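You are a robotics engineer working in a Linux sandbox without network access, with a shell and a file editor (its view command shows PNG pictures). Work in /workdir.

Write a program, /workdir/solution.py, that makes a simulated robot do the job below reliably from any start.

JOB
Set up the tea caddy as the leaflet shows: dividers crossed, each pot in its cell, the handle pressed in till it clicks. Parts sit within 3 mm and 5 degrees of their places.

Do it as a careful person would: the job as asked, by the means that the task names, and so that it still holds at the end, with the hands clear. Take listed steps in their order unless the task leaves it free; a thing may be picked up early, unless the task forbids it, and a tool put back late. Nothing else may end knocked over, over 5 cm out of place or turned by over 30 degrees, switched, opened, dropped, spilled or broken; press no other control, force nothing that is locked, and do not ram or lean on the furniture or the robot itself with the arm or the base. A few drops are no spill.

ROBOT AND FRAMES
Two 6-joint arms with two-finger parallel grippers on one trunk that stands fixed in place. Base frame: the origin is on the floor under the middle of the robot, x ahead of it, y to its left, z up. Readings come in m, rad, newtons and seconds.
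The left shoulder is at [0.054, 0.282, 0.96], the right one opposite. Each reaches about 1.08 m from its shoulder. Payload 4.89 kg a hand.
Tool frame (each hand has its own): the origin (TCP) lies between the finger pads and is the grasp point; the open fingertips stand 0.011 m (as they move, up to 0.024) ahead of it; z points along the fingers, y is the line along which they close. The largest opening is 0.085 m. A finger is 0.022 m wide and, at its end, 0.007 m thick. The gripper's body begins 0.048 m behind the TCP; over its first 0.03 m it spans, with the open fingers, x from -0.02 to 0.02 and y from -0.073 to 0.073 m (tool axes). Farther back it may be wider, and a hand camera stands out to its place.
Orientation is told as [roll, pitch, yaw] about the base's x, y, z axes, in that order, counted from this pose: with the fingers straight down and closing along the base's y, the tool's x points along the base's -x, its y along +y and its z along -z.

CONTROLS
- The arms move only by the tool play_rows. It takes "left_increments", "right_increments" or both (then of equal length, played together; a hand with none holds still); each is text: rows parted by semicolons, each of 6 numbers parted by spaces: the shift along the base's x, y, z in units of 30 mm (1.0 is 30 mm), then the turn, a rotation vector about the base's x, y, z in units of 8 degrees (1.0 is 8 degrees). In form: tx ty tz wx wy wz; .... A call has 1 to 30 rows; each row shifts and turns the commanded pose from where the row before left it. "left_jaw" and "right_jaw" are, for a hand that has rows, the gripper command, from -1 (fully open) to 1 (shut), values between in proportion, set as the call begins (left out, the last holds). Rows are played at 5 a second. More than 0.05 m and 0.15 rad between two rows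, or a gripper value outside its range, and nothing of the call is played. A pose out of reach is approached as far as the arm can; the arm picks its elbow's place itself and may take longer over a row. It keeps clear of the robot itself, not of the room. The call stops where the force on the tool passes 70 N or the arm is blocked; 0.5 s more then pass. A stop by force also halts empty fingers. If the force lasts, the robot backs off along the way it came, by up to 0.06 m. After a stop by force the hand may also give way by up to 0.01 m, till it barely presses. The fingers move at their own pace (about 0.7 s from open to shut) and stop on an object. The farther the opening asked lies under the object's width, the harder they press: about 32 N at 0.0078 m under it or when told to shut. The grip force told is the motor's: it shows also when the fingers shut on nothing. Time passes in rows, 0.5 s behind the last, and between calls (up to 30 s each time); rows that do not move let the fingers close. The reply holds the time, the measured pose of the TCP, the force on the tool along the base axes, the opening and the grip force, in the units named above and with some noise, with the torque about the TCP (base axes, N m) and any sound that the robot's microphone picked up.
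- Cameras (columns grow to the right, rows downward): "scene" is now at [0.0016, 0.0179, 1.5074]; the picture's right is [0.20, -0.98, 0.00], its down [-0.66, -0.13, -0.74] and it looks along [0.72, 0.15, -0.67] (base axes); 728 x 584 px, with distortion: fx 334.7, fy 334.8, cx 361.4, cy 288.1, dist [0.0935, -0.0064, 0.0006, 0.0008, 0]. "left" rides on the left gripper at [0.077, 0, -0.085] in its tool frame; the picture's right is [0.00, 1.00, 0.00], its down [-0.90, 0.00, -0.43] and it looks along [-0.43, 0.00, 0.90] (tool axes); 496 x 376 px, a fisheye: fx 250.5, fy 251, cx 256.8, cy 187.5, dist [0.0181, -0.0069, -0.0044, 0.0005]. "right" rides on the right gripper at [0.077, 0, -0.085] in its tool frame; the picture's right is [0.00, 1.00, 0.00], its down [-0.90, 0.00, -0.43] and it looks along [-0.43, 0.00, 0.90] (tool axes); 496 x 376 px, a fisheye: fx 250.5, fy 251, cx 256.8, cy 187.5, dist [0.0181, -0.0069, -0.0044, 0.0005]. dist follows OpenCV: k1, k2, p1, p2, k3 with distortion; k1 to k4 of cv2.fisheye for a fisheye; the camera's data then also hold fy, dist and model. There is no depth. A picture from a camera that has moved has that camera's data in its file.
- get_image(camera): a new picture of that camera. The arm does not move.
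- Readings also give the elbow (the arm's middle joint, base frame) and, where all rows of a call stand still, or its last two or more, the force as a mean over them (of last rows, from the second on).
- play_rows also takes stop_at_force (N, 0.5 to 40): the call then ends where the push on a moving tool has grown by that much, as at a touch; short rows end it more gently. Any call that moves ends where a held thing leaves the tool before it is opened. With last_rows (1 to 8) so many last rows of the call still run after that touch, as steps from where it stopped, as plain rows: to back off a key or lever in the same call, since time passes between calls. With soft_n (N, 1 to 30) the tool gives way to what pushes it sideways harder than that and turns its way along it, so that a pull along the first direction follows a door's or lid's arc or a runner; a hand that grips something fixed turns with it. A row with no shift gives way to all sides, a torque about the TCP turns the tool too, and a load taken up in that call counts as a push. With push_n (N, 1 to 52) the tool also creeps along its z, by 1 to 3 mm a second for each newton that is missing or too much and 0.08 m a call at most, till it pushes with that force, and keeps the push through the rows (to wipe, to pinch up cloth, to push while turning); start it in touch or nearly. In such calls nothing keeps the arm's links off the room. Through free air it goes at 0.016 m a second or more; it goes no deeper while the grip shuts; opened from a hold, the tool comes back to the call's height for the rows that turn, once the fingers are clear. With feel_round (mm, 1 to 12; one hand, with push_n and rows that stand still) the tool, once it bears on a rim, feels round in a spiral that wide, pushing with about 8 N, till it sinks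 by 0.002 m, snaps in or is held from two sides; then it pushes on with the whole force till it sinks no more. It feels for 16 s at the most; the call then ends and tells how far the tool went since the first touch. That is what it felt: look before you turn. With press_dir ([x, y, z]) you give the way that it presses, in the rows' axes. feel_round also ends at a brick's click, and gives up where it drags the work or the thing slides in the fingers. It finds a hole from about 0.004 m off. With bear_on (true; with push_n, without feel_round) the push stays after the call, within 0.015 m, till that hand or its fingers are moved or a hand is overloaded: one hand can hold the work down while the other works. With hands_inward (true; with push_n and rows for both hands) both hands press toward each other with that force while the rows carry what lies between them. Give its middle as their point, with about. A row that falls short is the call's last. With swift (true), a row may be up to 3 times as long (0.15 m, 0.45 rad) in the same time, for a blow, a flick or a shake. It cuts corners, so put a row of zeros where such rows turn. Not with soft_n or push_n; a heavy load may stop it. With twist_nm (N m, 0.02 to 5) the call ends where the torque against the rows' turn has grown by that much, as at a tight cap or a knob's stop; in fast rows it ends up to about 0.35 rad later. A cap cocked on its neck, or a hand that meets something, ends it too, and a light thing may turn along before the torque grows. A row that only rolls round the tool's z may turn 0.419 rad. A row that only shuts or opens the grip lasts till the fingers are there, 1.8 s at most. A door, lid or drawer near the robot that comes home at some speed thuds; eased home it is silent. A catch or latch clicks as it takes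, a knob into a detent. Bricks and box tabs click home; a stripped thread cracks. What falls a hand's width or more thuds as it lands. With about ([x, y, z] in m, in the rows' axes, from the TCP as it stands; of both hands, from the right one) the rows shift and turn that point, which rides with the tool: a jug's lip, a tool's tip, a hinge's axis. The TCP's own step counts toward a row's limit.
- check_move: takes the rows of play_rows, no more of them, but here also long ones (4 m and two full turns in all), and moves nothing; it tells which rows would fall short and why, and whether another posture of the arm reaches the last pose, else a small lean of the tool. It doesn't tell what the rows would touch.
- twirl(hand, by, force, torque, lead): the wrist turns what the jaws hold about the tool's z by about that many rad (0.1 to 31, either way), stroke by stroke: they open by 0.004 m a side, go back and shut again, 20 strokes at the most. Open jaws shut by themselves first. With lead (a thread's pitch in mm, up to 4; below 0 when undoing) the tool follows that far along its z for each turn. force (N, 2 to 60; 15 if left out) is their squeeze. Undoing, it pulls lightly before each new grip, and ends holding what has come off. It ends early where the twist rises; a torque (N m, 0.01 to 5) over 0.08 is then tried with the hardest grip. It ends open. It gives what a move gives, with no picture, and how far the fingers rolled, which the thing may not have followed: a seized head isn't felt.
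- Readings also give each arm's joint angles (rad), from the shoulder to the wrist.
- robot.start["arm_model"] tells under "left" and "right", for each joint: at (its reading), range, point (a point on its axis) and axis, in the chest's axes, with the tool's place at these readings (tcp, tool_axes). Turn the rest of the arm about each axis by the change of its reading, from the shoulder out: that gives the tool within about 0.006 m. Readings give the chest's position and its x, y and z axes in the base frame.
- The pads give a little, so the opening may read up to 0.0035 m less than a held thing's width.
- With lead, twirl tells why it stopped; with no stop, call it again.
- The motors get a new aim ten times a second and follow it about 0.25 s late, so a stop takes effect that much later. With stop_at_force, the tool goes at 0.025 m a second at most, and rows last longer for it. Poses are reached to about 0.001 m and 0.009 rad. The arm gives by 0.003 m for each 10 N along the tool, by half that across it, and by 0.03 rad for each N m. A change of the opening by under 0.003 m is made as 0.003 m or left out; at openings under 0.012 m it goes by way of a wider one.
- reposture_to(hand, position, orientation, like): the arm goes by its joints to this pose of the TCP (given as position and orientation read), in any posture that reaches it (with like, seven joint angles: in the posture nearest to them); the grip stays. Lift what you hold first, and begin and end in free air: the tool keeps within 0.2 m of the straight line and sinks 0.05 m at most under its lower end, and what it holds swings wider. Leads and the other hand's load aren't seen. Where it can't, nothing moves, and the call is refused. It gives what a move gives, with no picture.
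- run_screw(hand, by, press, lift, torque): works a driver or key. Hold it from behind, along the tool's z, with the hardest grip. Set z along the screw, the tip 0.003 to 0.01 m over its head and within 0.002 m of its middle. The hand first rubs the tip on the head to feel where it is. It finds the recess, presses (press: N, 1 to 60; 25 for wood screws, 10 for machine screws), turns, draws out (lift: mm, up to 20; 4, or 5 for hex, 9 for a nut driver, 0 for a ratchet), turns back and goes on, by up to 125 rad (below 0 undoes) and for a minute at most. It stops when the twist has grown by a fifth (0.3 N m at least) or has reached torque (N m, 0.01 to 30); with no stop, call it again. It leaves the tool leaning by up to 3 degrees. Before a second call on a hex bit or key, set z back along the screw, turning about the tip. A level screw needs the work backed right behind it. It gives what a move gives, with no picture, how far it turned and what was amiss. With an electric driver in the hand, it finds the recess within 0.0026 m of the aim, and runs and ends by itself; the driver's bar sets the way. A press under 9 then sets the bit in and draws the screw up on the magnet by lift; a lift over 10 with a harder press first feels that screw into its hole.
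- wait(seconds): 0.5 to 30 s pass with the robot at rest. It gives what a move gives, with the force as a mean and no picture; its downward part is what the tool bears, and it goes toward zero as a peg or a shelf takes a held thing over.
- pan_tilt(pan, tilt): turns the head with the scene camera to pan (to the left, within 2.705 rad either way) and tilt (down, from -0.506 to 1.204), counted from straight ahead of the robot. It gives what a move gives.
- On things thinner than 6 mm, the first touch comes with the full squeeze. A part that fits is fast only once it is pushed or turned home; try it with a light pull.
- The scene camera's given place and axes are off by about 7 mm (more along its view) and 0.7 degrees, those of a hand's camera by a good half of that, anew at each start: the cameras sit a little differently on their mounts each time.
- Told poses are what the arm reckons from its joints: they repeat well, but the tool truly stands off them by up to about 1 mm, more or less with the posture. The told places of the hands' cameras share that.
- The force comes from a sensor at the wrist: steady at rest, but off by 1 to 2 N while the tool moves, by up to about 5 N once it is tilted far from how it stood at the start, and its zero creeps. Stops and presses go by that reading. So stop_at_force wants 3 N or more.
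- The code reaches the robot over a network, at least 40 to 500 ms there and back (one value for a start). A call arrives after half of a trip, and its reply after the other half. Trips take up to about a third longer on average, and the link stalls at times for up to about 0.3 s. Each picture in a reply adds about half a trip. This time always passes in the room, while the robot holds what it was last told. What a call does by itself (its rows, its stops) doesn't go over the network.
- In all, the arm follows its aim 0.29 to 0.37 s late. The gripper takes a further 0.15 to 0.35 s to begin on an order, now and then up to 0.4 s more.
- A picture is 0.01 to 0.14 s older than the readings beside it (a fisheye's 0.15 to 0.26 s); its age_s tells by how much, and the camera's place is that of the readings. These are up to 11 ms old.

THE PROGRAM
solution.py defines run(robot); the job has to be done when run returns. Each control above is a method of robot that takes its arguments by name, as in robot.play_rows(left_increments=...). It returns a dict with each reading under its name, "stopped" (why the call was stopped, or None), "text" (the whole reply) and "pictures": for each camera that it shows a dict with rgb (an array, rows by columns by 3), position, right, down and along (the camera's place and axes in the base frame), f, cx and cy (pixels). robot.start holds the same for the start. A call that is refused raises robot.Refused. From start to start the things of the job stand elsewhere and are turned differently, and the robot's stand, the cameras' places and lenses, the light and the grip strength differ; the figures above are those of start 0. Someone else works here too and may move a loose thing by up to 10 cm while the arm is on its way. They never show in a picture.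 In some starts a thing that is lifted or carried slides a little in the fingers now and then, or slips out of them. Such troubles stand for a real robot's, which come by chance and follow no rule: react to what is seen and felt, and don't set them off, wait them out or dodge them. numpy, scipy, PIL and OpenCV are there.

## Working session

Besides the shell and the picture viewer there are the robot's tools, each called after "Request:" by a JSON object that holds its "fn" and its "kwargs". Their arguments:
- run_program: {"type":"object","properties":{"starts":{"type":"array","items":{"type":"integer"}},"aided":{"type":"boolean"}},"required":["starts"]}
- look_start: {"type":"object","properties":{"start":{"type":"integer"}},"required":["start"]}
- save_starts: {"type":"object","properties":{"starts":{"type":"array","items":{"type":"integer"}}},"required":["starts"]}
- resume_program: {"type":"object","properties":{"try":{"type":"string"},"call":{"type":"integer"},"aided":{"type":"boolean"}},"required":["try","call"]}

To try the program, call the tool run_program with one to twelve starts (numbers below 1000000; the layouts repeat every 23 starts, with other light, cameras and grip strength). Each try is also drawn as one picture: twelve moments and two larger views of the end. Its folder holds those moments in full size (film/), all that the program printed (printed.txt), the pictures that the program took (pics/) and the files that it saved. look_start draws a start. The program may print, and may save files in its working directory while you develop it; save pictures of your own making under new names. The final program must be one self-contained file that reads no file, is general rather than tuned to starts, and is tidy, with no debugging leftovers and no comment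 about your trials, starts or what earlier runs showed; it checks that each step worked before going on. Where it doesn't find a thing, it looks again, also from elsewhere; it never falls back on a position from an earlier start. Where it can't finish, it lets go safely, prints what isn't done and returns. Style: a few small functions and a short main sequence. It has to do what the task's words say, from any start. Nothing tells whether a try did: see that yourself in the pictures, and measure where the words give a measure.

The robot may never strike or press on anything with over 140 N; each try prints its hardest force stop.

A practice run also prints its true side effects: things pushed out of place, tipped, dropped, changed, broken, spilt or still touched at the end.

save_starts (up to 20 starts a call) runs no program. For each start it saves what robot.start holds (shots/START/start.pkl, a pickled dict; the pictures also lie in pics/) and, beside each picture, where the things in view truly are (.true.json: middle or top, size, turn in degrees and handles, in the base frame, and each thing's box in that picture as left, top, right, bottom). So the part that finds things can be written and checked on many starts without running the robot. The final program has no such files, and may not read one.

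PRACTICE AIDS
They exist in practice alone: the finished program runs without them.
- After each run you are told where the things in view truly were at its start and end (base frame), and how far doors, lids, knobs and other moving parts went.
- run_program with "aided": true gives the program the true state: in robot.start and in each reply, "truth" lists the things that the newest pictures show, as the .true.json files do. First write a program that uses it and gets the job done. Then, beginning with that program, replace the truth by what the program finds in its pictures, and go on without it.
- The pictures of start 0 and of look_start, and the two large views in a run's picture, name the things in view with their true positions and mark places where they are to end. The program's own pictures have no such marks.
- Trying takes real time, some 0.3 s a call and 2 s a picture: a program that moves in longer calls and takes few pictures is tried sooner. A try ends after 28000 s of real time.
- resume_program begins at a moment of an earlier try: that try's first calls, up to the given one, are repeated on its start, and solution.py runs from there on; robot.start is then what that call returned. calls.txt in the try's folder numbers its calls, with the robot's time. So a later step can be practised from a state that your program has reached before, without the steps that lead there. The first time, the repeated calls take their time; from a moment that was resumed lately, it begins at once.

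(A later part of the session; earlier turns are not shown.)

```bash
cd /workdir && sed -n 345,830p solution.py
```

```text
GRID = 5 * MM
MOUNT_SLACK = (4 * MM, 4 * MM, 8 * MM, 0.007, 0.007, 0.007)
RESTING = (0.01, 0.01, 0.3 * MM, 0.0002, 0.0002, 0.1)
ROUGHLY = (0.01, 0.01, 4 * MM, 0.01, 0.01, 0.1)
LOOSELY = (0.01, 0.01, 0.01, 0.1, 0.1, 0.1)


class View:
    """A picture with its camera. `arm` is the arm that carries the camera, if any."""

    def __init__(self, picture, arm=None):
        self.picture, self.arm = picture, arm
        self.rgb = picture["rgb"].astype(np.float32)
        self.told = np.eye(4)
        axes = np.column_stack([picture[key] for key in ("right", "down", "along")])
        self.told[:3, :3], self.told[:3, 3] = Rotation.from_matrix(axes).as_matrix(), picture["position"]
        self.opening = arm.opening if arm else None
        self.free = self.unblocked()

    @property
    def camera(self):
        return self.told @ self.arm.correction if self.arm else self.told

    @property
    def eye(self):
        return self.camera[:3, 3]

    @property
    def tool(self):
        return self.told @ inv(self.arm.mount)

    def lens(self, points):
        """Pixels of points that are given in the camera's frame."""
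        x, y, z = np.moveaxis(points, -1, 0)
        k = self.picture["dist"]
        if self.picture["model"] == "fisheye":
            radius = np.hypot(x, y) + 1e-9
            angle = np.minimum(np.arctan2(radius, z), 1.6)
            gain = angle * np.polyval([k[3], k[2], k[1], k[0], 1], angle ** 2) / radius
            u, v = x * gain, y * gain
        else:
            x, y = (np.clip(a / np.maximum(z, MM), -2, 2) for a in (x, y))
            r2 = x * x + y * y
            gain = np.polyval([k[4], k[1], k[0], 1], r2)
            u = x * gain + 2 * k[2] * x * y + k[3] * (r2 + 2 * x * x)
            v = y * gain + 2 * k[3] * x * y + k[2] * (r2 + 2 * y * y)
        return np.stack([u * self.picture["f"] + self.picture["cx"],
                         v * self.picture["fy"] + self.picture["cy"]], -1)

    def pixels(self, points):
        return self.lens(apply(inv(self.camera), points))

    def covered(self, boxes, pose):
        """The pixels that boxes at a pose take up."""
        mask = np.zeros(self.rgb.shape[:2], np.uint8)
        for low, high in boxes:
            corners = np.array(list(itertools.product(*np.linspace(low, high, 3).T)))
            cv2.fillConvexPoly(mask, cv2.convexHull(self.pixels(apply(pose, corners)).astype(np.int32)), 1)
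        return mask > 0

    def unblocked(self):
        """The pixels that show neither the picture's border nor the camera's own gripper."""
        free = np.zeros(self.rgb.shape[:2], np.uint8)
        free[2:-2, 2:-2] = 1
        if self.arm:
            rows, columns = np.indices(free.shape)
            free[np.hypot(columns - self.picture["cx"], rows - self.picture["cy"]) > 1.04 * self.picture["f"]] = 0
            free[self.covered([b for b in gripper(round(self.opening / MM)).boxes if b[1, 0] < 0.06], self.tool)] = 0
        return cv2.erode(free, np.ones((5, 5), np.uint8)) > 0

    def sample(self, image, pixels, *layer):
        columns = np.clip(np.rint(pixels[..., 0]).astype(int), 0, image.shape[1] - 1)
        rows = np.clip(np.rint(pixels[..., 1]).astype(int), 0, image.shape[0] - 1)
        return image[(rows, columns) + layer]

    def shows(self, points, others=()):
        """Which of these points are in plain view."""
        seen = self.sample(self.free, self.pixels(points))
        for other in others:
            seen[seen] = ~other.hides(self.eye, points[seen])
        return seen

    def tones(self):
        """Each pixel's colour against that of the table, in the terms of COLOURS."""
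        logs = np.log(cv2.GaussianBlur(self.rgb, (0, 0), 1.0) + 4)
        tones = np.dstack([logs[..., 0] - logs[..., 1], logs[..., 2] - logs[..., 1], np.log(np.exp(logs).mean(2))])
        some = tones[self.free & (self.rgb.max(2) < 250)][::5]
        table = np.array([0.09, -0.22])
        for radius in (0.16, 0.1):
            pale = some[norm(some[:, :2] - table, axis=1) < radius]
            level = np.percentile(pale[:, 2], 80) if len(pale) > 100 else some[:, 2].max()
            if len(pale) > 100:
                table = np.median(pale[pale[:, 2] > level - 0.15, :2], axis=0)
        return tones - np.float32([*table, level])

    def likeness(self, colour):
        middle, spread = np.float32(COLOURS[colour])
        return np.exp(-0.5 * (((self.tones - middle) / spread) ** 2).sum(2) ** 1.5 / 4)

    def edges(self):
        """From 0 to 1: how clearly an edge crosses each of eight directions at each pixel."""
        smooth = cv2.GaussianBlur(self.rgb, (0, 0), 1.0)
        down, right = np.gradient(smooth, axis=(0, 1)) / (norm(smooth, axis=2, keepdims=True) + 40)
        contrasts = np.dstack([norm(np.cos(a) * right + np.sin(a) * down, axis=2)
                               for a in np.arange(8, dtype=np.float32) * np.float32(np.pi / 8)])
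        aligned = contrasts / (contrasts.max(2, keepdims=True) + 1e-6)
        return np.minimum(contrasts / 0.04, 1) * aligned ** 6

    def normals(self, points, tangents):
        """Pixels of outline points, the outline's normals there, and the normals' direction numbers."""
        pixels = self.pixels(points)
        normals = unit(self.pixels(points + tangents * MM) - pixels)[..., ::-1] * [1, -1]
        return pixels, normals, np.rint(np.arctan2(normals[..., 1], normals[..., 0]) * 8 / np.pi).astype(int) % 8

    def nearest_edges(self, pixels, normals, reach):
        """Offset (px) and weight of the best edge within reach along each normal."""
        steps = np.arange(-reach - 1.5, reach + 1.6, 0.5)
        profile = 0
        for aside in (-1.5, 0, 1.5):
            at = (pixels + aside * normals[:, ::-1] * [1, -1])[:, None] + steps[:, None] * normals[:, None]
            profile += cv2.remap(self.rgb, at.astype(np.float32), None, cv2.INTER_CUBIC) / 3
        slope = norm(profile[:, 3:] - profile[:, :-3], axis=2)
        contrast = (slope / (norm(profile[:, 3:] + profile[:, :-3], axis=2) / 2 + 40))[:, 1:-1]
        offsets = steps[1:-4] + 0.75
        before, here, after = slope[:, :-2], slope[:, 1:-1], slope[:, 2:]
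        peaks = np.where((here >= before) & (here > after) & (contrast > 0.03), np.minimum(contrast, 0.2), 0)
        best = np.arange(len(pixels)), (peaks * np.exp(-(offsets / reach) ** 2)).argmax(1)
        fine = 0.25 * (before - after) / np.minimum(before - 2 * here + after, -1e-6)
        return (offsets + fine.clip(-0.5, 0.5))[best], peaks[best] / 0.2


def visible_outline(view, shape, pose, others, most=2000):
    """The shape's outline points in plain view: in the shape's frame, then as in View.normals."""
    points, tangents = shape.outline(apply(inv(pose), view.eye), 1 + len(shape.points) // most)
    placed, tangents = apply(pose, points), tangents @ pose[:3, :3].T
    seen = norm(np.cross(unit(placed - view.eye), tangents), axis=1) > 0.2
    if others is not None:
        seen &= view.shows(placed, others)
    return (points[seen], *view.normals(placed[seen], tangents[seen]))


def fit(views, shape, start, slack, others=(), reaches=(6, 3, 1.5, 1.5), axes=np.eye(4), guesses=None):
    """The pose near `start` that lays the shape's outline on the edges in the views.

    `slack` is how far it may be off, as shifts and turns about `axes`. With `guesses`, the pose
    as each view alone has it, the camera's place on its gripper is corrected too.
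    """
    pivot = axes.copy()
    pivot[:3, 3] = apply(start, shape.middle)
    stiffness = 1 / np.r_[slack, MOUNT_SLACK if guesses else [1e-9] * 6] ** 2
    arm, state, pose = views[0].arm, np.zeros(12), start
    correction = arm.correction if guesses else None
    for stage, reach in enumerate(reaches):
        matches = []
        for view, guess in zip(views, guesses if guesses and not stage else itertools.repeat(pose)):
            points, pixels, normals, _ = visible_outline(view, shape, guess, others)
            if len(points):
                offsets, weights = view.nearest_edges(pixels, normals, reach if guess is pose else 1.5)
                matches.append((view, points, pixels + offsets[:, None] * normals, normals, weights))
        for _ in range(4):
            hessian, gradient = np.diag(stiffness), stiffness * state
            for view, points, targets, normals, weights in matches:
                seen = apply(inv(view.camera) @ pose, points)
                pixels = view.lens(seen)
                misses = ((pixels - targets) * normals).sum(1)
                pull = np.column_stack([((view.lens(seen + d) - pixels) * normals).sum(1) / 1e-5
                                        for d in np.eye(3) * 1e-5])
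                turned = pull @ (inv(view.camera) @ pivot)[:3, :3]
                levers = apply(inv(pivot) @ pose, points) - state[:3]
                jacobian = np.hstack([turned, np.cross(levers, turned), -pull, -np.cross(seen, pull)])
                trust = 2 * weights / (1 + (misses / (0.3 * reach)) ** 2)
                hessian = hessian + jacobian.T @ (jacobian * trust[:, None])
                gradient = gradient + jacobian.T @ (misses * trust)
            state -= np.linalg.solve(hessian, gradient)
            pose = pivot @ frame(*state[:6]) @ inv(pivot) @ start
            if guesses:
                arm.correction = correction @ frame(*state[6:])
    return pose


def share_in_view(view, thing, others):
    """The share of a thing's outline on the camera's side that nothing else hides."""
    seen, whole = (len(visible_outline(view, thing.shape, thing.pose, hiding, 400)[0]) for hiding in (others, None))
    return seen / max(1, whole)


def matched(view, thing, others):
    """A thing's outline points in plain view, and from 0 to 1 how well each lies on an edge."""
    points, pixels, normals, directions = visible_outline(view, thing.shape, thing.pose, others)
    if not len(points):
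        return points, np.zeros(0)
    offsets, weights = view.nearest_edges(pixels, normals, 2.5)
    return points, (weights > 0) * np.exp(-(offsets / 1.2) ** 2) * np.minimum(2 * view.sample(view.edges, pixels, directions), 1)


def agreement(view, thing, others=()):
    """From 0 to 1: how well the view bears out that the thing is at its pose."""
    met, core = matched(view, thing, others)[1], apply(thing.pose, thing.shape.core)
    core = core[view.shows(core, others)]
    if len(met) < 30 or len(core) < 2 or share_in_view(view, thing, others) < 0.2:
        return 0.0
    colour = view.sample(view.likeness(thing.colour), view.pixels(core)).mean()
    return met.sum() / (len(met) + 10) * min(1.0, colour / 0.6)


def colour_scores(view, thing, centre, radius, stances):
    """How well the colour suits each stance at each point of a grid around `centre`."""
    likeness = view.likeness(thing.colour) * view.free
    margin, size = 26, 2 * round(radius / GRID) + 1
    ground = centre + grid(radius + margin * GRID, GRID)

    @functools.cache
    def layer(height):
        return view.sample(likeness, view.pixels(ground + [0, 0, height * GRID])).reshape(size + 2 * margin, -1)

    core = thing.shape.core[::1 + len(thing.shape.core) // 32]
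    return np.array([np.mean([layer(k)[i:i + size, j:j + size] for i, j, k in cells], axis=0)
                     for cells in (np.rint(apply(s, core) / GRID).astype(int) + [margin, margin, 0] for s in stances)])


def candidates(view, thing, centre, radius, stances, count=5):
    """The likeliest rough poses of a thing that stands in one of `stances` around `centre`."""
    tiles = 2 * round(radius / (9 * GRID)) + 1
    colours = colour_scores(view, thing, centre, (9 * tiles - 1) / 2 * GRID, stances)
    colours = colours.reshape(-1, tiles, 9, tiles, 9).swapaxes(2, 3).reshape(-1, 81)
    spread = int(np.clip(0.003 * view.picture["f"] / norm(view.eye - centre), 1, 6))
    edges = cv2.dilate(view.edges, np.ones((2 * spread + 1,) * 2, np.uint8))
    edges[~view.free] = 0.4
    places = list(itertools.product(stances, centre + 9 * grid(tiles // 2 * GRID, GRID)))
    shifts, found, best = grid(4 * GRID, GRID), [], colours.max(1)
    for index in np.argsort(-best)[:min(300, (best > max(0.3, min(0.6, 0.75 * best.max()))).sum())]:
        pose = frame(*places[index][1]) @ places[index][0]
        points, _, _, directions = visible_outline(view, thing.shape, pose, None, most=200)
        shape = view.sample(edges, view.pixels(apply(pose, points) + shifts[:, None]), directions)
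        scores = shape.mean(1) * np.minimum(colours[index] / 0.7, 1)
        found.append((scores.max(), frame(*shifts[scores.argmax()]) @ pose))
    return [pose for _, pose in sorted(found, key=cost_of)[-count:]]


def upright(thing, span=np.pi):
    """Stances of a standing thing, turned by up to `span` from its known heading."""
    steps = int(min(span, np.pi / len(thing.shape.turns)) / (5.9 * DEG)) * (thing.shape is not POT)
    return [frame(yaw=heading(thing.pose) + step * 6 * DEG) for step in range(-steps, steps + 1)]


def search(view, thing, centre, radius, stances, others):
    """The agreement and pose of the best match for a thing in one view; its known pose is favoured."""
    known, matches = thing.pose, []
    slack = ROUGHLY if view.arm and not view.arm.calibrated else RESTING
    resting = on_table(known)
    for guess in [resting] + candidates(view, thing, centre, radius, stances):
        thing.pose = fit([view], thing.shape, guess, slack, others)
        matches.append((agreement(view, thing, others) - 0.04 * (guess is not resting), thing.pose))
    thing.pose = known
    return max(matches, key=cost_of)


def clues(view, thing, others):
    """A view's edges, spread out, and its likeness to a thing's colour; dimmed where others explain them."""
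    known, likeness = np.zeros(view.edges.shape, np.uint8), view.likeness(thing.colour)
    for other in others:
        _, pixels, _, directions = visible_outline(view, other.shape, other.pose, [o for o in others if o is not other])
        for turn in (-1, 0, 1):
            known[(*np.rint(pixels).astype(int).T[::-1], (directions + turn) % 8)] = 1
        if other.colour == thing.colour:
            likeness[view.covered(other.shape.boxes, other.pose)] *= 0.5
    edges = view.edges * (1 - np.float32(0.7) * cv2.dilate(known, np.ones((4, 4), np.uint8)))
    edges = sum(cv2.dilate(edges, np.ones((size, size), np.uint8)) for size in (1, 3, 7, 13)) / 4
    edges[~view.free], likeness[~view.free] = 0.3, 0.4
    return edges, likeness


@functools.cache
def outlines(shape):
    """Many bearings, and for each the shape's outline from there: points about its middle, and tangents."""
    bearings = unit(np.random.default_rng(0).normal(size=(400, 3)))
    seen = [np.array(shape.outline(shape.middle + 0.3 * bearing)) for bearing in bearings]
    seen = np.array([outline[:, np.linspace(0, outline.shape[1] - 1, 56).astype(int)] for outline in seen])
    seen[:, 0] -= shape.middle
    return bearings, seen


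def rate(view, edges, likeness, shape, turns, middles):
    """A quick stand-in for the agreement, for many poses at once."""
    bearings, seen = outlines(shape)
    turning, middles = turns.as_matrix().swapaxes(1, 2), middles[:, None]
    seen = seen[(turns.inv().apply(view.eye - middles[:, 0]) @ bearings.T).argmax(1)] @ turning[:, None]
    pixels, _, directions = view.normals(seen[:, 0] + middles, seen[:, 1])
    colours = view.sample(likeness, view.pixels((shape.core - shape.middle) @ turning + middles))
    sunk = np.clip((TABLE_HEIGHT - (seen[:, 0] + middles)[..., 2].min(1)) / 0.01, 0, 1)
    return view.sample(edges, pixels, directions).mean(1) * np.minimum(colours.mean(1) / 0.7, 1) * (1 - sunk ** 2)


def scatter(random, shape, centre, radius, count):
    """Random turns and middles of a shape around `centre`. Most of them lie or stand on the table."""
    rolls = random.choice([0, 90, 90, 90], count) * DEG
    askew = random.normal(size=(count, 3)) * random.choice([0.02, 0.2, 1.2], (count, 1))
    turns = Rotation.from_euler("xz", np.c_[rolls, random.uniform(0, 2 * np.pi, count)]) * Rotation.from_rotvec(askew)
    lowest = (turns.as_matrix()[:, 2] @ (shape.points[::10] - shape.middle).T).min(1)
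    heights = TABLE_HEIGHT - lowest + random.choice([0, 0, 0, 10, 10, 30, 52, 70], count) * MM
    return turns, np.c_[centre[:2] + random.uniform(-radius, radius, (count, 2)), heights]


def tumbled(views, thing, centre, radius, others):
    """The likeliest rough poses of a thing that lies in any way around `centre`. Random guesses climb."""
    random, shape = np.random.default_rng(1), thing.shape
    evidence = [(view, *clues(view, thing, others)) for view in views]

    def rating(turns, middles):
        return np.hstack([sum(rate(*clue, shape, turns[i:i + 2000], middles[i:i + 2000]) for clue in evidence)
                          for i in range(0, len(turns), 2000)])

    turns, middles = scatter(random, shape, centre, radius, 60000)
    scores = rating(turns, middles)
    for count, rounds in ((2500, 8), (800, 20), (250, 40), (80, 80)):
        best = np.argsort(-scores)[:count]
        turns, middles, scores = turns[best], middles[best], scores[best]
        for _ in range(rounds):
            steps = random.normal(size=(2, count, 3)) * 0.1 ** random.random((2, count, 1))
            tried = turns * Rotation.from_rotvec(0.3 * steps[0] * (1 if shape is POT else [2, 0.5, 0.5]))
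            moved = middles + 0.01 * steps[1]
            new = rating(tried, moved)
            better = new > scores
            turns[better], middles[better], scores[better] = tried[better], moved[better], new[better]
    poses = [shifted(np.eye(4), middles[i], turns[i].as_rotvec()) @ frame(*-shape.middle) for i in np.argsort(-scores)]
    return distinct(poses, lambda pose: np.r_[apply(pose, shape.middle), 0.03 * abs(pose[:3, 2])], 6 * MM)[:6]


def distinct(items, place_of, apart):
    """The items whose places lie apart from those of the items before them."""
    kept = []
    for item in items:
        if all(norm(place_of(item) - place_of(other)) > apart for other in kept):
            kept.append(item)
    return kept


def plausibility(thing, others):
    """From 0 to 1; less where a thing would float, or sink into the table or into other things."""
    gap = min(thing.points[:, 2].min() - TABLE_HEIGHT, *map(thing.gap, others))
    inside = np.any([other.distance(apply(thing.pose, thing.shape.core)) < 0 for other in others], axis=0)
    return (1 - inside.mean()) * (1.0 if abs(gap) < 5 * MM else 0.7)


def notch_evidence(views, divider, others):
    """The evidence for a divider's notches, which alone tell which way up it is."""
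    points, met = map(np.concatenate, zip(*(matched(view, divider, others) for view in views)))
    met = met[(abs(points - divider.shape.middle)[:, ::2] < [40 * MM, 20.9 * MM]).all(1)]
    return (met - 0.41).sum()


def best_fit(views, thing, guesses, others):
    """Gives a thing the best fit from these guesses, each also tried upside down. Returns the agreement."""
    sides, matches = (np.eye(4), frame(*thing.shape.middle, roll=np.pi) @ frame(*-thing.shape.middle)), []
    for guess, side in itertools.product(guesses, sides):
        thing.pose = fit(views, thing.shape, guess @ side, LOOSELY, others)
        scores = sorted(agreement(view, thing, others) for view in views)
        matches.append((np.mean(scores[len(views) // 3:]) * plausibility(thing, others), thing.pose))
    score, best = max(matches, key=cost_of)
    ways_up = []
    for side in sides[:2 if thing.shape in (SHORT, LONG) else 1]:
        thing.pose = best @ side
        ways_up.append((notch_evidence(views, thing, others), thing.pose))
    thing.pose = max(ways_up, key=cost_of)[1]
    return score


def lettering(view, wall, others):
    """How much the middle of a long wall varies along its length; None if it can't be seen well."""
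    face = np.array([[(x, -64.6, z) for x in range(-60, 61)] for z in range(16, 38)]) * MM
    points = apply(wall, face)
    seen = view.shows(points.reshape(-1, 3), others).reshape(points.shape[:2]).all(0)
    if -unit(view.eye - points.mean((0, 1))) @ wall[:3, 1] < 0.22 or seen.sum() < 45:
        return None
    patch = np.log(cv2.remap(view.rgb[..., 0], view.pixels(points).astype(np.float32), None, cv2.INTER_CUBIC) + 10)
    detail = ndimage.gaussian_filter(patch, (2, 1)) - ndimage.gaussian_filter(patch, (2, 6))
    return np.percentile(np.abs(detail[:, seen]).max(0), 50)


# ---------------------------------------------------------------- the arms

class Arm:
    """An arm with its gripper and camera. `aim` is the pose that it was last told to take."""

    def __init__(self, robot, hand):
        self.robot, self.hand, self.side = robot, hand, 1 if hand == "left" else -1
        self.base = np.array([0.06, 0.42 * self.side, 0.96])
        self.read(robot.start)
        self.aim = self.pose
        self.mount = inv(self.pose) @ View(robot.start["pictures"][hand]).told
        self.correction, self.calibrated, self.held_width = np.eye(4), False, np.inf
        self.swing_limit = self.posture(self.pose)[0] if hand == "left" else np.inf
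        swing = self.posture(self.pose)[0] - (hand == "right") * 25 * DEG
        self.rest = frame(*self.base[:2], self.pose[2, 3], yaw=swing) @ frame(0.35, -0.1333 * self.side) @ DOWN

    def read(self, reply):
        self.reply = reply
        self.pose = frame(*reply[self.hand + "_position"], *reply[self.hand + "_orientation"]) @ DOWN
        self.opening = reply[self.hand + "_width"]

    def posture(self, pose):
        """The swing of the arm's plane, the arm's stretch, the tool's lean and the tool's yaw."""
        along = pose[:3, 2]
        wrist = pose[:3, 3] - 0.2422 * along - self.base
        swing = np.arctan2(wrist[1], wrist[0]) + self.side * np.arcsin(min(1, 0.1333 / norm(wrist[:2])))
        normal = np.array([-np.sin(swing), np.cos(swing), 0])
        stretch = norm(wrist - 0.0997 * unit(np.cross(along, normal)) + 0.1333 * self.side * normal)
        lean = unit(np.cross([0, 0, -1], along)) * np.arccos(np.clip(-along[2], -1, 1))
        yaw = heading(Rotation.from_rotvec(-lean).as_matrix() @ (pose @ DOWN)[:3, :3])
        return swing, stretch, lean, swing + wrap(yaw - swing)

    def strain(self, pose):
        """How awkward a pose is; infinite if it is out of reach or swings the arm toward the wall."""
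        if tilt(pose) < 128 * DEG:
            return np.inf
        swing, stretch, lean, yaw = self.posture(pose)
        if stretch > 0.805 or abs(yaw - swing) > 140 * DEG or swing > self.swing_limit:
            return np.inf
        return norm(lean) + 0.15 * (yaw - swing) ** 2 + 12 * max(0, stretch - 0.77)

    def line(self, start, end, step=0.04):
        """The poses of the rows from one pose to another. The wrist never winds past its back."""
        first, last = (np.r_[pose[:3, 3], np.hstack(self.posture(pose)[2:])] for pose in (start, end))
        count = max(norm((last - first)[:3]) / step, (norm((last - first)[3:6]) + abs(last - first)[6]) / 0.13)
        return [shifted(frame(yaw=state[6]) @ DOWN, state[:3], state[3:6])
                for state in np.linspace(first, last, int(count) + 2)[1:]]

    def go(self, *goals, opening=None, step=0.04, still=2, **options):
        """Moves through these poses, then stands still for some rows. False if it was stopped."""
        poses = [self.aim]
        for goal in goals:
            poses += self.line(poses[-1], goal, step)
        poses += [poses[-1]] * still
        if opening is not None:
            options[self.hand + "_jaw"] = float(np.clip(1 - 2 * opening / 0.085, -1, 1))
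        while len(poses) > 1:
            batch, poses = poses[:31], poses[30:]
            rows = (np.r_[(b - a)[:3, 3] / 0.03, turn_between(a, b) / (8 * DEG)] for a, b in itertools.pairwise(batch))
            text = ";".join(" ".join(f"{value:.5f}" for value in row) for row in rows)
            self.read(self.robot.play_rows(**{self.hand + "_increments": text}, **options))
            if self.reply["stopped"] or "out of reach" in self.reply["text"]:
                self.aim = self.pose
                return False
            self.aim = batch[-1]
        share = 1.0 if "push_n" in options else 0.65 if still > 1 else 0.0
        self.aim = shifted(self.aim, share * (self.pose - self.aim)[:3, 3], share * turn_between(self.aim, self.pose))
        return True

    def settle(self, goal, tries):
        """Takes a pose closely. The arm skips tiny moves, so it comes by way of a larger one."""
        for _ in range(tries):
            if not self.go(raised(goal, 6 * MM) @ frame(yaw=0.03), goal, step=0.025):
                raise Mishap(f"the {self.hand} hand was stopped")
            if norm((self.pose - goal)[:2, 3]) < 0.45 * MM and norm(turn_between(goal, self.pose) * [1, 1, 2]) < 0.006:
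                return

    def probe(self, *shifts, force=4, step=2 * MM):
        """Shifts the hand slowly, by one shift after another, until it touches something."""
        goals = [frame(*shift) @ self.aim for shift in np.cumsum(shifts, axis=0)]
        self.go(*goals, step=step, still=1, stop_at_force=force)

    def sink(self, height, **manner):
        self.probe((height - self.pose[2, 3]) * UP, **manner)

    @property
    def holds_on(self):
        return abs(self.opening - self.held_width) < 3 * MM

    def look(self):
        return View(self.robot.get_image(camera=self.hand)["pictures"][self.hand], self)

    def vantage(self, point, distance, twist=0.0, aside=0.0, lean=0.0):
        """A pose in reach that points the hand at `point`, leaning no more than it must."""
        outward = np.arctan2(*(point - self.base)[1::-1])
        for lean, inward in itertools.product(np.arange(lean, 50 * DEG, 5 * DEG), (0, 0.04, 0.08, 0.12)):
            pose = frame(*point, pitch=-lean, yaw=outward) @ frame(yaw=twist) @ DOWN @ frame(aside, 0, -distance)
            pose[1, 3] -= inward * self.side
            if self.strain(raised(pose, 0.02)) < np.inf:
                return pose
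        return None


# ---------------------------------------------------------------- knowing where things are
```

```bash
cd /workdir && sed -n 830,1230p solution.py
```

```text
# ---------------------------------------------------------------- knowing where things are

CERTAIN, SURE, LIKELY, FAINT = 0.58, 0.5, 0.36, 0.22
FOUND = {SHORT: CERTAIN, LONG: CERTAIN, HANDLE: CERTAIN, POT: SURE}
TOLERANCE = 2.4 * MM
LYING = (0.01, 0.01, 0.2 * MM, 0.003, 0.003, 0.1)
ON_THE_TABLE = (0.02, 0.02, 1e-5, 1e-5, 1e-5, 0.1)


class Scene:
    """The arms, the things on the table as last seen, the latest view, and the grips that missed."""

    def __init__(self, robot):
        self.robot, self.spread, self.view, self.misses = robot, None, None, []
        self.left, self.right = self.arms = Arm(robot, "left"), Arm(robot, "right")
        self.caddy, self.rack = Thing("caddy", CADDY, "oak"), Thing("rack", RACK, "beech")
        self.parts = leaflet()
        for part in self.parts:
            if part.slot is not None:
                part.carrier, part.seat, part.local = self.rack, part.slot, part.slot
        self.things = [self.caddy, self.rack] + self.parts

    def others(self, thing):
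        return [other for other in self.things if other is not thing]

    @property
    def unheld(self):
        return [thing for thing in self.things if thing.carrier not in self.arms]

    def riders(self, carrier):
        return [part for part in self.parts if part.carrier is carrier]

    def partner(self, arm):
        return self.right if arm is self.left else self.left

    def beyond(self, points):
        """How far points lie outside the part of the table over which the things were spread."""
        return (points[..., :2] @ self.spread.equations[:, :2].T + self.spread.equations[:, 2]).max(-1)

    def sought(self, thing):
        """What to look for, and what may hide it. Wooden parts count as one with their carrier."""
        riders = [part for part in self.riders(thing) if part.shape is not POT]
        boxes = [np.sort(apply(part.seat, b), axis=0).round(6) for part in riders for b in part.shape.boxes]
        if not riders:
            return thing, self.others(thing)
        if thing is self.rack:
            laden = Thing(thing.name, Blocks([*boxes, RACK.boxes[0]], boxes, RACK.turns, 3 * MM), riders[0].colour)
        else:
            laden = Thing(thing.name, Blocks([*CADDY.boxes, *boxes], RIM), thing.colour)
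        laden.pose = thing.pose
        return laden, [other for other in self.others(thing) if other not in riders]

    def match(self, views, thing, centre, radius, span=np.pi, least=SURE):
        """Takes over a standing thing's pose from the view that shows it best. False if none does."""
        sought, others = self.sought(thing)
        centre, stances = np.array([*centre[:2], TABLE_HEIGHT]), upright(thing, span)
        score, pose = max((search(view, sought, centre, radius, stances, others) for view in views), key=cost_of)
        if score > least:
            thing.pose = on_table(pose)
        return score > least

    def follow(self, thing):
        """Finds a loose thing in the latest view, at or near its known pose."""
        if thing in self.parts and not thing.stands:
            known, seen = thing.pose, self.refine(thing, LYING) > FAINT
            thing.pose = thing.pose if seen else known
            return seen
        return any(self.match([self.view], thing, thing.middle, *manner)
                   for manner in ((0.02, 6 * DEG), (0.13, 40 * DEG), (0.02, 6 * DEG, LIKELY)))

    def look(self, arm, focus=None):
        """Takes a picture and keeps up with the loose things in it, the one in focus aside."""
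        view = self.view = arm.look()
        for thing in self.things:
            if thing.carrier or thing is focus or norm(thing.middle - view.eye) > 0.4 or not arm.calibrated:
                continue
            sought, others = self.sought(thing)
            if share_in_view(view, sought, others) > 0.6 and agreement(view, sought, others) < SURE:
                self.follow(thing)
        return view

    def around(self, arm, point, distance, turn=0.0):
        """New views of a point from several sides."""
        for twist, lean, aside in ((-90, 0, 0.06), (0, 10, 0.06), (90, 0, 0.06), (30, 25, -0.03)):
            pose = arm.vantage(point, distance, turn + twist * DEG, aside, lean * DEG)
            if pose is not None:
                travel(self, arm, pose, opening=0.085)
                yield self.look(arm)

    def lookouts(self, centre):
        """New views of a place on the table, from one standpoint after another."""
        arm = next((arm for arm in self.arms if self.riders(arm)), self.left)
        for shift in ((0, 0), (0, -0.15), (0, 0.15), (-0.15, 0), (0.15, 0)):
            pose = arm.vantage(np.array([*(centre[:2] + shift), TABLE_HEIGHT]), 0.22, aside=0.03)
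            if pose is not None:
                travel(self, arm, pose, opening=None if self.riders(arm) else 0.085)
                yield self.look(arm)
        travel(self, arm, arm.rest)
        yield View(self.robot.get_image(camera="scene")["pictures"]["scene"])

    def find(self, thing, centre, radius):
        """Looks for a standing thing from several places until it is found."""
        if not any(self.match([view], thing, centre, radius) for view in self.lookouts(centre)):
            raise Stuck(f"the {thing.name} was not found")

    def take_stock(self, views):
        """Finds the handle and the pots anew where these views show that they have been knocked."""
        for part in (part for part in self.parts if part.shape in (HANDLE, POT) and part.pose[2, 3] > 0):
            known, others = part.pose, self.others(part)
            scores = [agreement(view, part, others) for view in views if share_in_view(view, part, others) > 0.6]
            if part.carrier is not self.caddy and len(scores) > 1 and max(scores) < LIKELY:
                score = best_fit(views, part, [known] + tumbled(views, part, part.middle, 0.15, others), others)
                if score > FOUND[part.shape] and part.misfit(known) > 2 * TOLERANCE:
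                    part.ride(None)
                    self.match(views, self.rack, self.rack.middle, 0.05, 40 * DEG)
                else:
                    part.pose = known

    def find_lost(self, part, guesses):
        """Looks for a part that may lie in any way: where it was lost, then farther off."""
        others, last, guesses, best = self.others(part), part.middle[:2], guesses + [part.pose], (0.0, None)
        shifts = np.array([(0, 0), (0, -0.22), (-0.18, 0), (0.18, 0), (0, 0.22), (-0.18, -0.3), (0.18, -0.3), (0, -0.5)])
        places = distinct(np.clip(last + shifts, self.spread.min_bound, self.spread.max_bound), np.array, 0.08)
        for place in places + places[:1]:
            centre, part.carrier, part.local = np.array([*place, TABLE_HEIGHT]), None, frame(*last, -9)
            views = list(self.around(self.left, centre, 0.2))
            if len(views) > 1:
                self.take_stock(views)
                score = best_fit(views, part, guesses + tumbled(views, part, centre, 0.2, others), others)
                best = max(best, (score, part.pose), key=cost_of)
            if best[0] > FOUND[part.shape]:
                break
        if best[0] < LIKELY:
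            raise Stuck(f"the {part.name} was not found")
        part.pose = best[1]

    def confirm(self, arm, thing):
        """Looks at a loose thing from where the hand is. True if it is still about where it was."""
        known = thing.pose
        self.look(arm, thing)
        if self.follow(thing):
            return norm((thing.pose - known)[:3, 3]) < 0.012 and norm(turn_between(known, thing.pose)) < 5 * DEG
        if thing in self.parts:
            raise Mishap(f"the {thing.name} is not where it was")
        self.find(thing, thing.middle, 0.2)
        return False

    def refine(self, part, slack, axes=np.eye(4)):
        """Fits a part to the latest view. Returns the agreement."""
        part.pose = fit([self.view], part.shape, part.pose, slack, self.others(part), axes=axes)
        return agreement(self.view, part, self.others(part))


def survey(scene):
    """Finds all things, calibrates the left camera and tells the caddy's front from its back."""
    pictures, left = scene.robot.start["pictures"], scene.left
    head = View(pictures["scene"])
    views = [head] + [View(pictures[arm.hand], arm) for arm in scene.arms]
    ahead = head.camera[:3, 2]
    middle = head.eye + ahead * (TABLE_HEIGHT - head.eye[2]) / ahead[2]
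    loose = [thing for thing in scene.things if not thing.carrier]
    for thing in [thing for thing in loose if not scene.match(views, thing, middle, 0.5)]:
        scene.find(thing, middle, 0.5)
    views = calibrate(scene, left)
    for thing in loose[1:]:
        scene.match(views, thing, thing.middle, 0.02, 6 * DEG)
    face_front(scene, views)
    left.swing_limit = left.posture(raised(scene.parts[-1].pose, 0.1) @ DOWN)[0] + 1.5 * DEG
    scene.spread = ConvexHull(np.vstack([thing.points[:, :2] for thing in loose]))


def align(scene, views, start, along):
    """Fits the caddy and the camera's mount together, from a guess at the mount's error along the view."""
    arm, (whole, others) = views[0].arm, scene.sought(scene.caddy)
    arm.correction, whole.pose = frame(z=along), start
    guesses = [search(view, whole, start[:3, 3], 0.02, upright(whole, 6 * DEG), others)[1] for view in views]
    whole.pose = fit(views, whole.shape, start, ON_THE_TABLE, others, (20, 3, 1.5, 1.5), guesses=guesses)
    scores = [agreement(view, whole, others) for view in views]
    return np.mean(scores) * (min(scores) > LIKELY), arm.correction, whole.pose


def calibrate(scene, arm):
    """Finds how the camera truly sits on its gripper, from views of the caddy. Returns the views."""
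    for _ in range(3):
        start = scene.caddy.pose
        square = wrap(4 * (heading(start) - np.arctan2(*(start[:3, 3] - arm.base)[1::-1]))) / 4
        views = list(scene.around(arm, apply(start, 0.05 * UP), 0.08, square))
        if len(views) > 2:
            fits = [align(scene, views, start, along * MM) for along in (-20, -10, 0, 10, 20)]
            score, arm.correction, scene.caddy.pose = max(fits, key=cost_of)
            if score > SURE:
                arm.calibrated = True
                return views
        arm.correction, scene.caddy.pose = np.eye(4), start
        scene.find(scene.caddy, start[:3, 3], 0.3)
    raise Stuck("the caddy could not be measured")


def face_front(scene, views):
    """Turns the caddy's pose so that its lettered wall is the front."""
    caddy, votes = scene.caddy, 0.0
    for view, (turn, sign) in itertools.product(views, ((0.0, 1), (np.pi, -1))):
        marks = lettering(view, caddy.pose @ frame(yaw=turn), scene.others(caddy))
        if marks is not None:
            votes += sign * np.log(marks / 0.055)
    if votes < 0:
        caddy.pose = caddy.pose @ frame(yaw=np.pi)


# ---------------------------------------------------------------- travelling

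def skyline(things):
    """For each centimetre of the table, the height that clears everything near it."""
    heights = np.full((256, 256), TABLE_HEIGHT + 0.072)
    for thing in things:
        np.maximum.at(heights, tuple(np.rint(thing.points[:, :2].T / 0.01).astype(int) % 256), thing.points[:, 2])
    return ndimage.maximum_filter(heights, 7, mode="wrap") + 0.014


def headroom(heights, body, pose):
    """How far a pose must be raised for these points of the hand to pass over everything."""
    points = apply(pose, body)
    return max(0.0, (heights[tuple(np.rint(points[:, :2].T / 0.01).astype(int) % 256)] - points[:, 2]).max())


def pad_axes(tool):
    """A tool's axes, turned about the line on which the fingers close so that z rises most steeply."""
    closing, axes = tool[:3, 1], np.eye(4)
    up = unit(UP - closing[2] * closing)
    axes[:3, :3] = np.column_stack([np.cross(closing, up), closing, up])
    return axes


def backed_off(heights, body, pose, things=()):
    """A pose drawn up until these points of the hand pass over everything.

    It goes along the pads, or straight up where less of `things` is in the way.
    """
    def blocked(way):
        return sum(thing.hides(pose[:3, 3] + 100 * way, apply(pose, body) + 4 * MM * way).sum() for thing in things)

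    way = min(pad_axes(pose)[:3, 2], UP, key=blocked)
    for _ in range(3):
        pose = frame(*way / way[2] * headroom(heights, body, pose)) @ pose
    return pose


def hand_points(opening, shape=None, pose=None):
    points = gripper(round(opening / MM)).points[::3]
    return points if shape is None else np.vstack([points, apply(pose, shape.points[::5])])


def travel(scene, arm, goal, opening=None, alone=True):
    """Lifts the hand, takes it over everything in its way, and ends at a safe height over `goal`."""
    other, load = scene.partner(arm), scene.riders(arm)
    if alone and norm((other.aim - other.rest)[:3, 3]) > 0.02:
        travel(scene, other, other.rest, alone=False)
    heights = skyline(scene.unheld)
    body = hand_points(opening or arm.opening, *[item for part in load for item in (part.shape, part.local)])
    for _ in range(3):
        start, end = backed_off(heights, body, arm.aim, scene.unheld if load else ()), backed_off(heights, body, goal)
        lift = (start - arm.aim)[:3, 3]
        rise = [frame(*by * unit(lift)) @ arm.aim for by in (0.004, 0.014, 0.034) if by < norm(lift)]
        rise += [start, start] if lift[2] > 0.01 else []
        if lift[2] > 0.02 and opening:
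            arm.go(start, step=0.025, still=0)
            rise = []
        poses = arm.line(start, end)
        lifts = ndimage.maximum_filter1d([headroom(heights, body, pose) for pose in poses], 3)
        over = [raised(pose, by) for pose, by in zip(poses[:-1], lifts)]
        arrived = arm.go(*rise, *over, end, opening=opening, step=0.048)
        if load and not arm.holds_on:
            raise Mishap(f"the {load[0].name} slipped out")
        if arrived:
            return
    raise Mishap(f"the {arm.hand} arm did not get through")


# ---------------------------------------------------------------- planning

MEETING_POINT = np.array([0.72, 0.02, TABLE_HEIGHT + 0.1])
HANDLE_ASIDE = frame(0, -61 * MM, 8 * MM)
RELEASE, NARROW, AMPLE = 10 * MM, 6 * MM, 5 * MM

# `tool` is the tool's pose in the part's frame. The fingers tip a divider in its slot by `rock`
# where the hand needs the room. A target is a place on a carrier or, with none, on the table;
# its `depth` is how far the part goes in there.
Grip = collections.namedtuple("Grip", "cost tool width opening rock", defaults=[np.eye(4)])
Target = collections.namedtuple("Target", "carrier place depth", defaults=[0.0])


def pose_of(target):
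    return target.carrier.pose @ target.place if target.carrier else target.place


def rocked(angle):
    """The tipping of a part in its slot."""
    return frame(z=6 * MM, roll=angle) @ frame(z=-6 * MM)


def hand_at(tool, opening, margin=0.0):
    hand = Thing("hand", gripper(round(opening / MM), margin), None)
    hand.pose = tool
    return hand


def clearance(scene, part, tool, opening):
    """The least gap between the gripper and anything but the part."""
    hand = hand_at(tool, opening)
    points = apply(tool, hand.shape.points)
    points = points[points[:, 2] < TABLE_HEIGHT + 0.135]
    gaps = [0.02, *(points[:, 2] - TABLE_HEIGHT)]
    for other in scene.others(part):
        if len(points) and min(gaps) > 0 and norm(other.middle - tool[:3, 3]) < 0.3:
            gaps.append(other.distance(points).min())
            if gaps[-1] < 0.02:
                gaps.append(hand.distance(other.points).min())
    return min(gaps)


def has_room(things, tool, opening, margin):
    """Whether the open hand can come down along its pads to this pose, with a margin at its sides."""
    hand, far = hand_at(tool, opening, margin), 100 * pad_axes(tool)[:3, 2]
    points = apply(tool, hand.shape.points)
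    points = points[points[:, 2] < TABLE_HEIGHT + 0.135]
    return all(points[:, 2] > TABLE_HEIGHT + 0.5 * MM) and not any(
        thing.hides(tool[:3, 3] + far, points).any() or hand.hides(tool[:3, 3] - far, apply(thing.pose, thing.shape.points)).any()
        for thing in things if norm(thing.middle - tool[:3, 3]) < 0.25)


def doubt(scene, tool):
    """How many grips or pushes much like this one have come to nothing."""
    return sum(norm((tool - miss)[:3, 3]) < 0.012 and abs(tool[:3, 1] @ miss[:3, 1]) > 0.8 for miss in scene.misses)


def holds(shape):
    """The grips by which a standing shape is set in its place, leaning more or less along the pads."""
    handling = HANDLING[shape]
    for lean, along in itertools.product(np.array([0, 10, 20, 30, 40, 45, -15, -30, -45]) * DEG, handling.places):
        tips = frame(along, 0, handling.tips + 0.011 * abs(np.sin(lean)), pitch=-lean)
        yield Grip(8 * abs(along), tips @ DOWN @ frame(z=-fingertip(handling.width)), handling.width, handling.opening)


@functools.cache
def pinches(shape):
    """Grips from all sides of a shape."""
    grips, sides, leans = [], np.arange(4) * 90 * DEG, np.arange(-3, 4) * 15 * DEG
    for rank, (axis, width, xs, zs, depths) in enumerate(PINCHES[shape]):
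        shut, width = gripper(round(width) + 2), width * MM
        turns = shape.turns[::2] if shape is POT and axis == "y" else (0.0, np.pi)
        for x, z, depth, side, lean in itertools.product({*xs, *np.negative(xs)}, zs, depths, sides, leans):
            tips = frame(x * MM, 0, z * MM) @ CLOSING[axis] @ frame(pitch=side) @ frame(z=depth * MM - 0.011 * abs(np.sin(lean)))
            tool = tips @ frame(pitch=lean) @ frame(z=-fingertip(width))
            cost = 0.15 * rank + 0.4 * depths.index(depth) * (1 + abs(np.sin(lean))) + 0.003 * abs(x)
            for turn in turns:
                turned = frame(yaw=turn) @ tool if len(turns) > 2 else tool @ frame(yaw=turn)
                if cost < 1.6 and shut.distance(apply(inv(turned), shape.points[::4])).min() > 0:
                    grips.append(Grip(cost, turned, width, min(width + 0.014, 0.085)))
    return sorted(grips, key=cost_of)


def best_turn(scene, arm, part, pose, tool, opening, heights):
    """The cost and turn of the best of a symmetric part's like poses, for a hand that holds it so."""
    best = (np.inf, None)
    body = hand_points(opening, part.shape, inv(tool))
    turns = [(arm.strain(pose @ frame(yaw=turn) @ tool), frame(yaw=turn)) for turn in part.shape.turns]
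    for strain, turn in sorted(turns, key=cost_of):
        if strain >= best[0]:
            break
        hand = pose @ turn @ tool
        cost = max(strain, arm.strain(backed_off(heights, body, hand))) + doubt(scene, hand)
        if cost < best[0]:
            gap = clearance(scene, part, hand, opening)
            best = min(best, (cost + max(0, 0.8 - gap / 0.012) if gap > MM else np.inf, turn), key=cost_of)
    return best


def best_grip(scene, arm, part, target):
    """The least awkward grip by which an arm takes a part straight to a target, or None."""
    best, heights, end = Grip(np.inf, None, 0, 0), skyline(scene.others(part)), pose_of(target)
    rolls = [0.0]
    if part.shape in (SHORT, LONG) and tilt(part.pose) < 15 * DEG:
        rolls += [angle * DEG - np.arcsin(part.pose[2, 1]) for angle in (-6, 0, 6)]
    for grip, roll in itertools.product(holds(part.shape), rolls):
        start, cost = part.pose @ rocked(roll), grip.cost + abs(roll)
        least = [min(arm.strain(pose @ frame(yaw=turn) @ grip.tool) for turn in part.shape.turns) for pose in (start, end)]
        if cost + sum(least) < best.cost:
            take, turn = best_turn(scene, arm, part, start, grip.tool, grip.opening, heights)
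            cost += take + best_turn(scene, arm, part, end, grip.tool, grip.width + RELEASE, heights)[0]
            if cost < best.cost and has_room(scene.things, start @ turn @ grip.tool, grip.opening, 0.7 * MM):
                best = grip._replace(cost=cost, tool=turn @ grip.tool, rock=rocked(roll))
    return best if best.cost < np.inf else None


def setters(scene, part):
    """The arms that may set a part in place. The left one, whose camera is calibrated, comes first."""
    return scene.arms if part.shape is POT else [scene.left]


def free_spots(scene, part, pose):
    """Copies of a pose that put a part on roomy spots of the table, in between the places where the things stood."""
```

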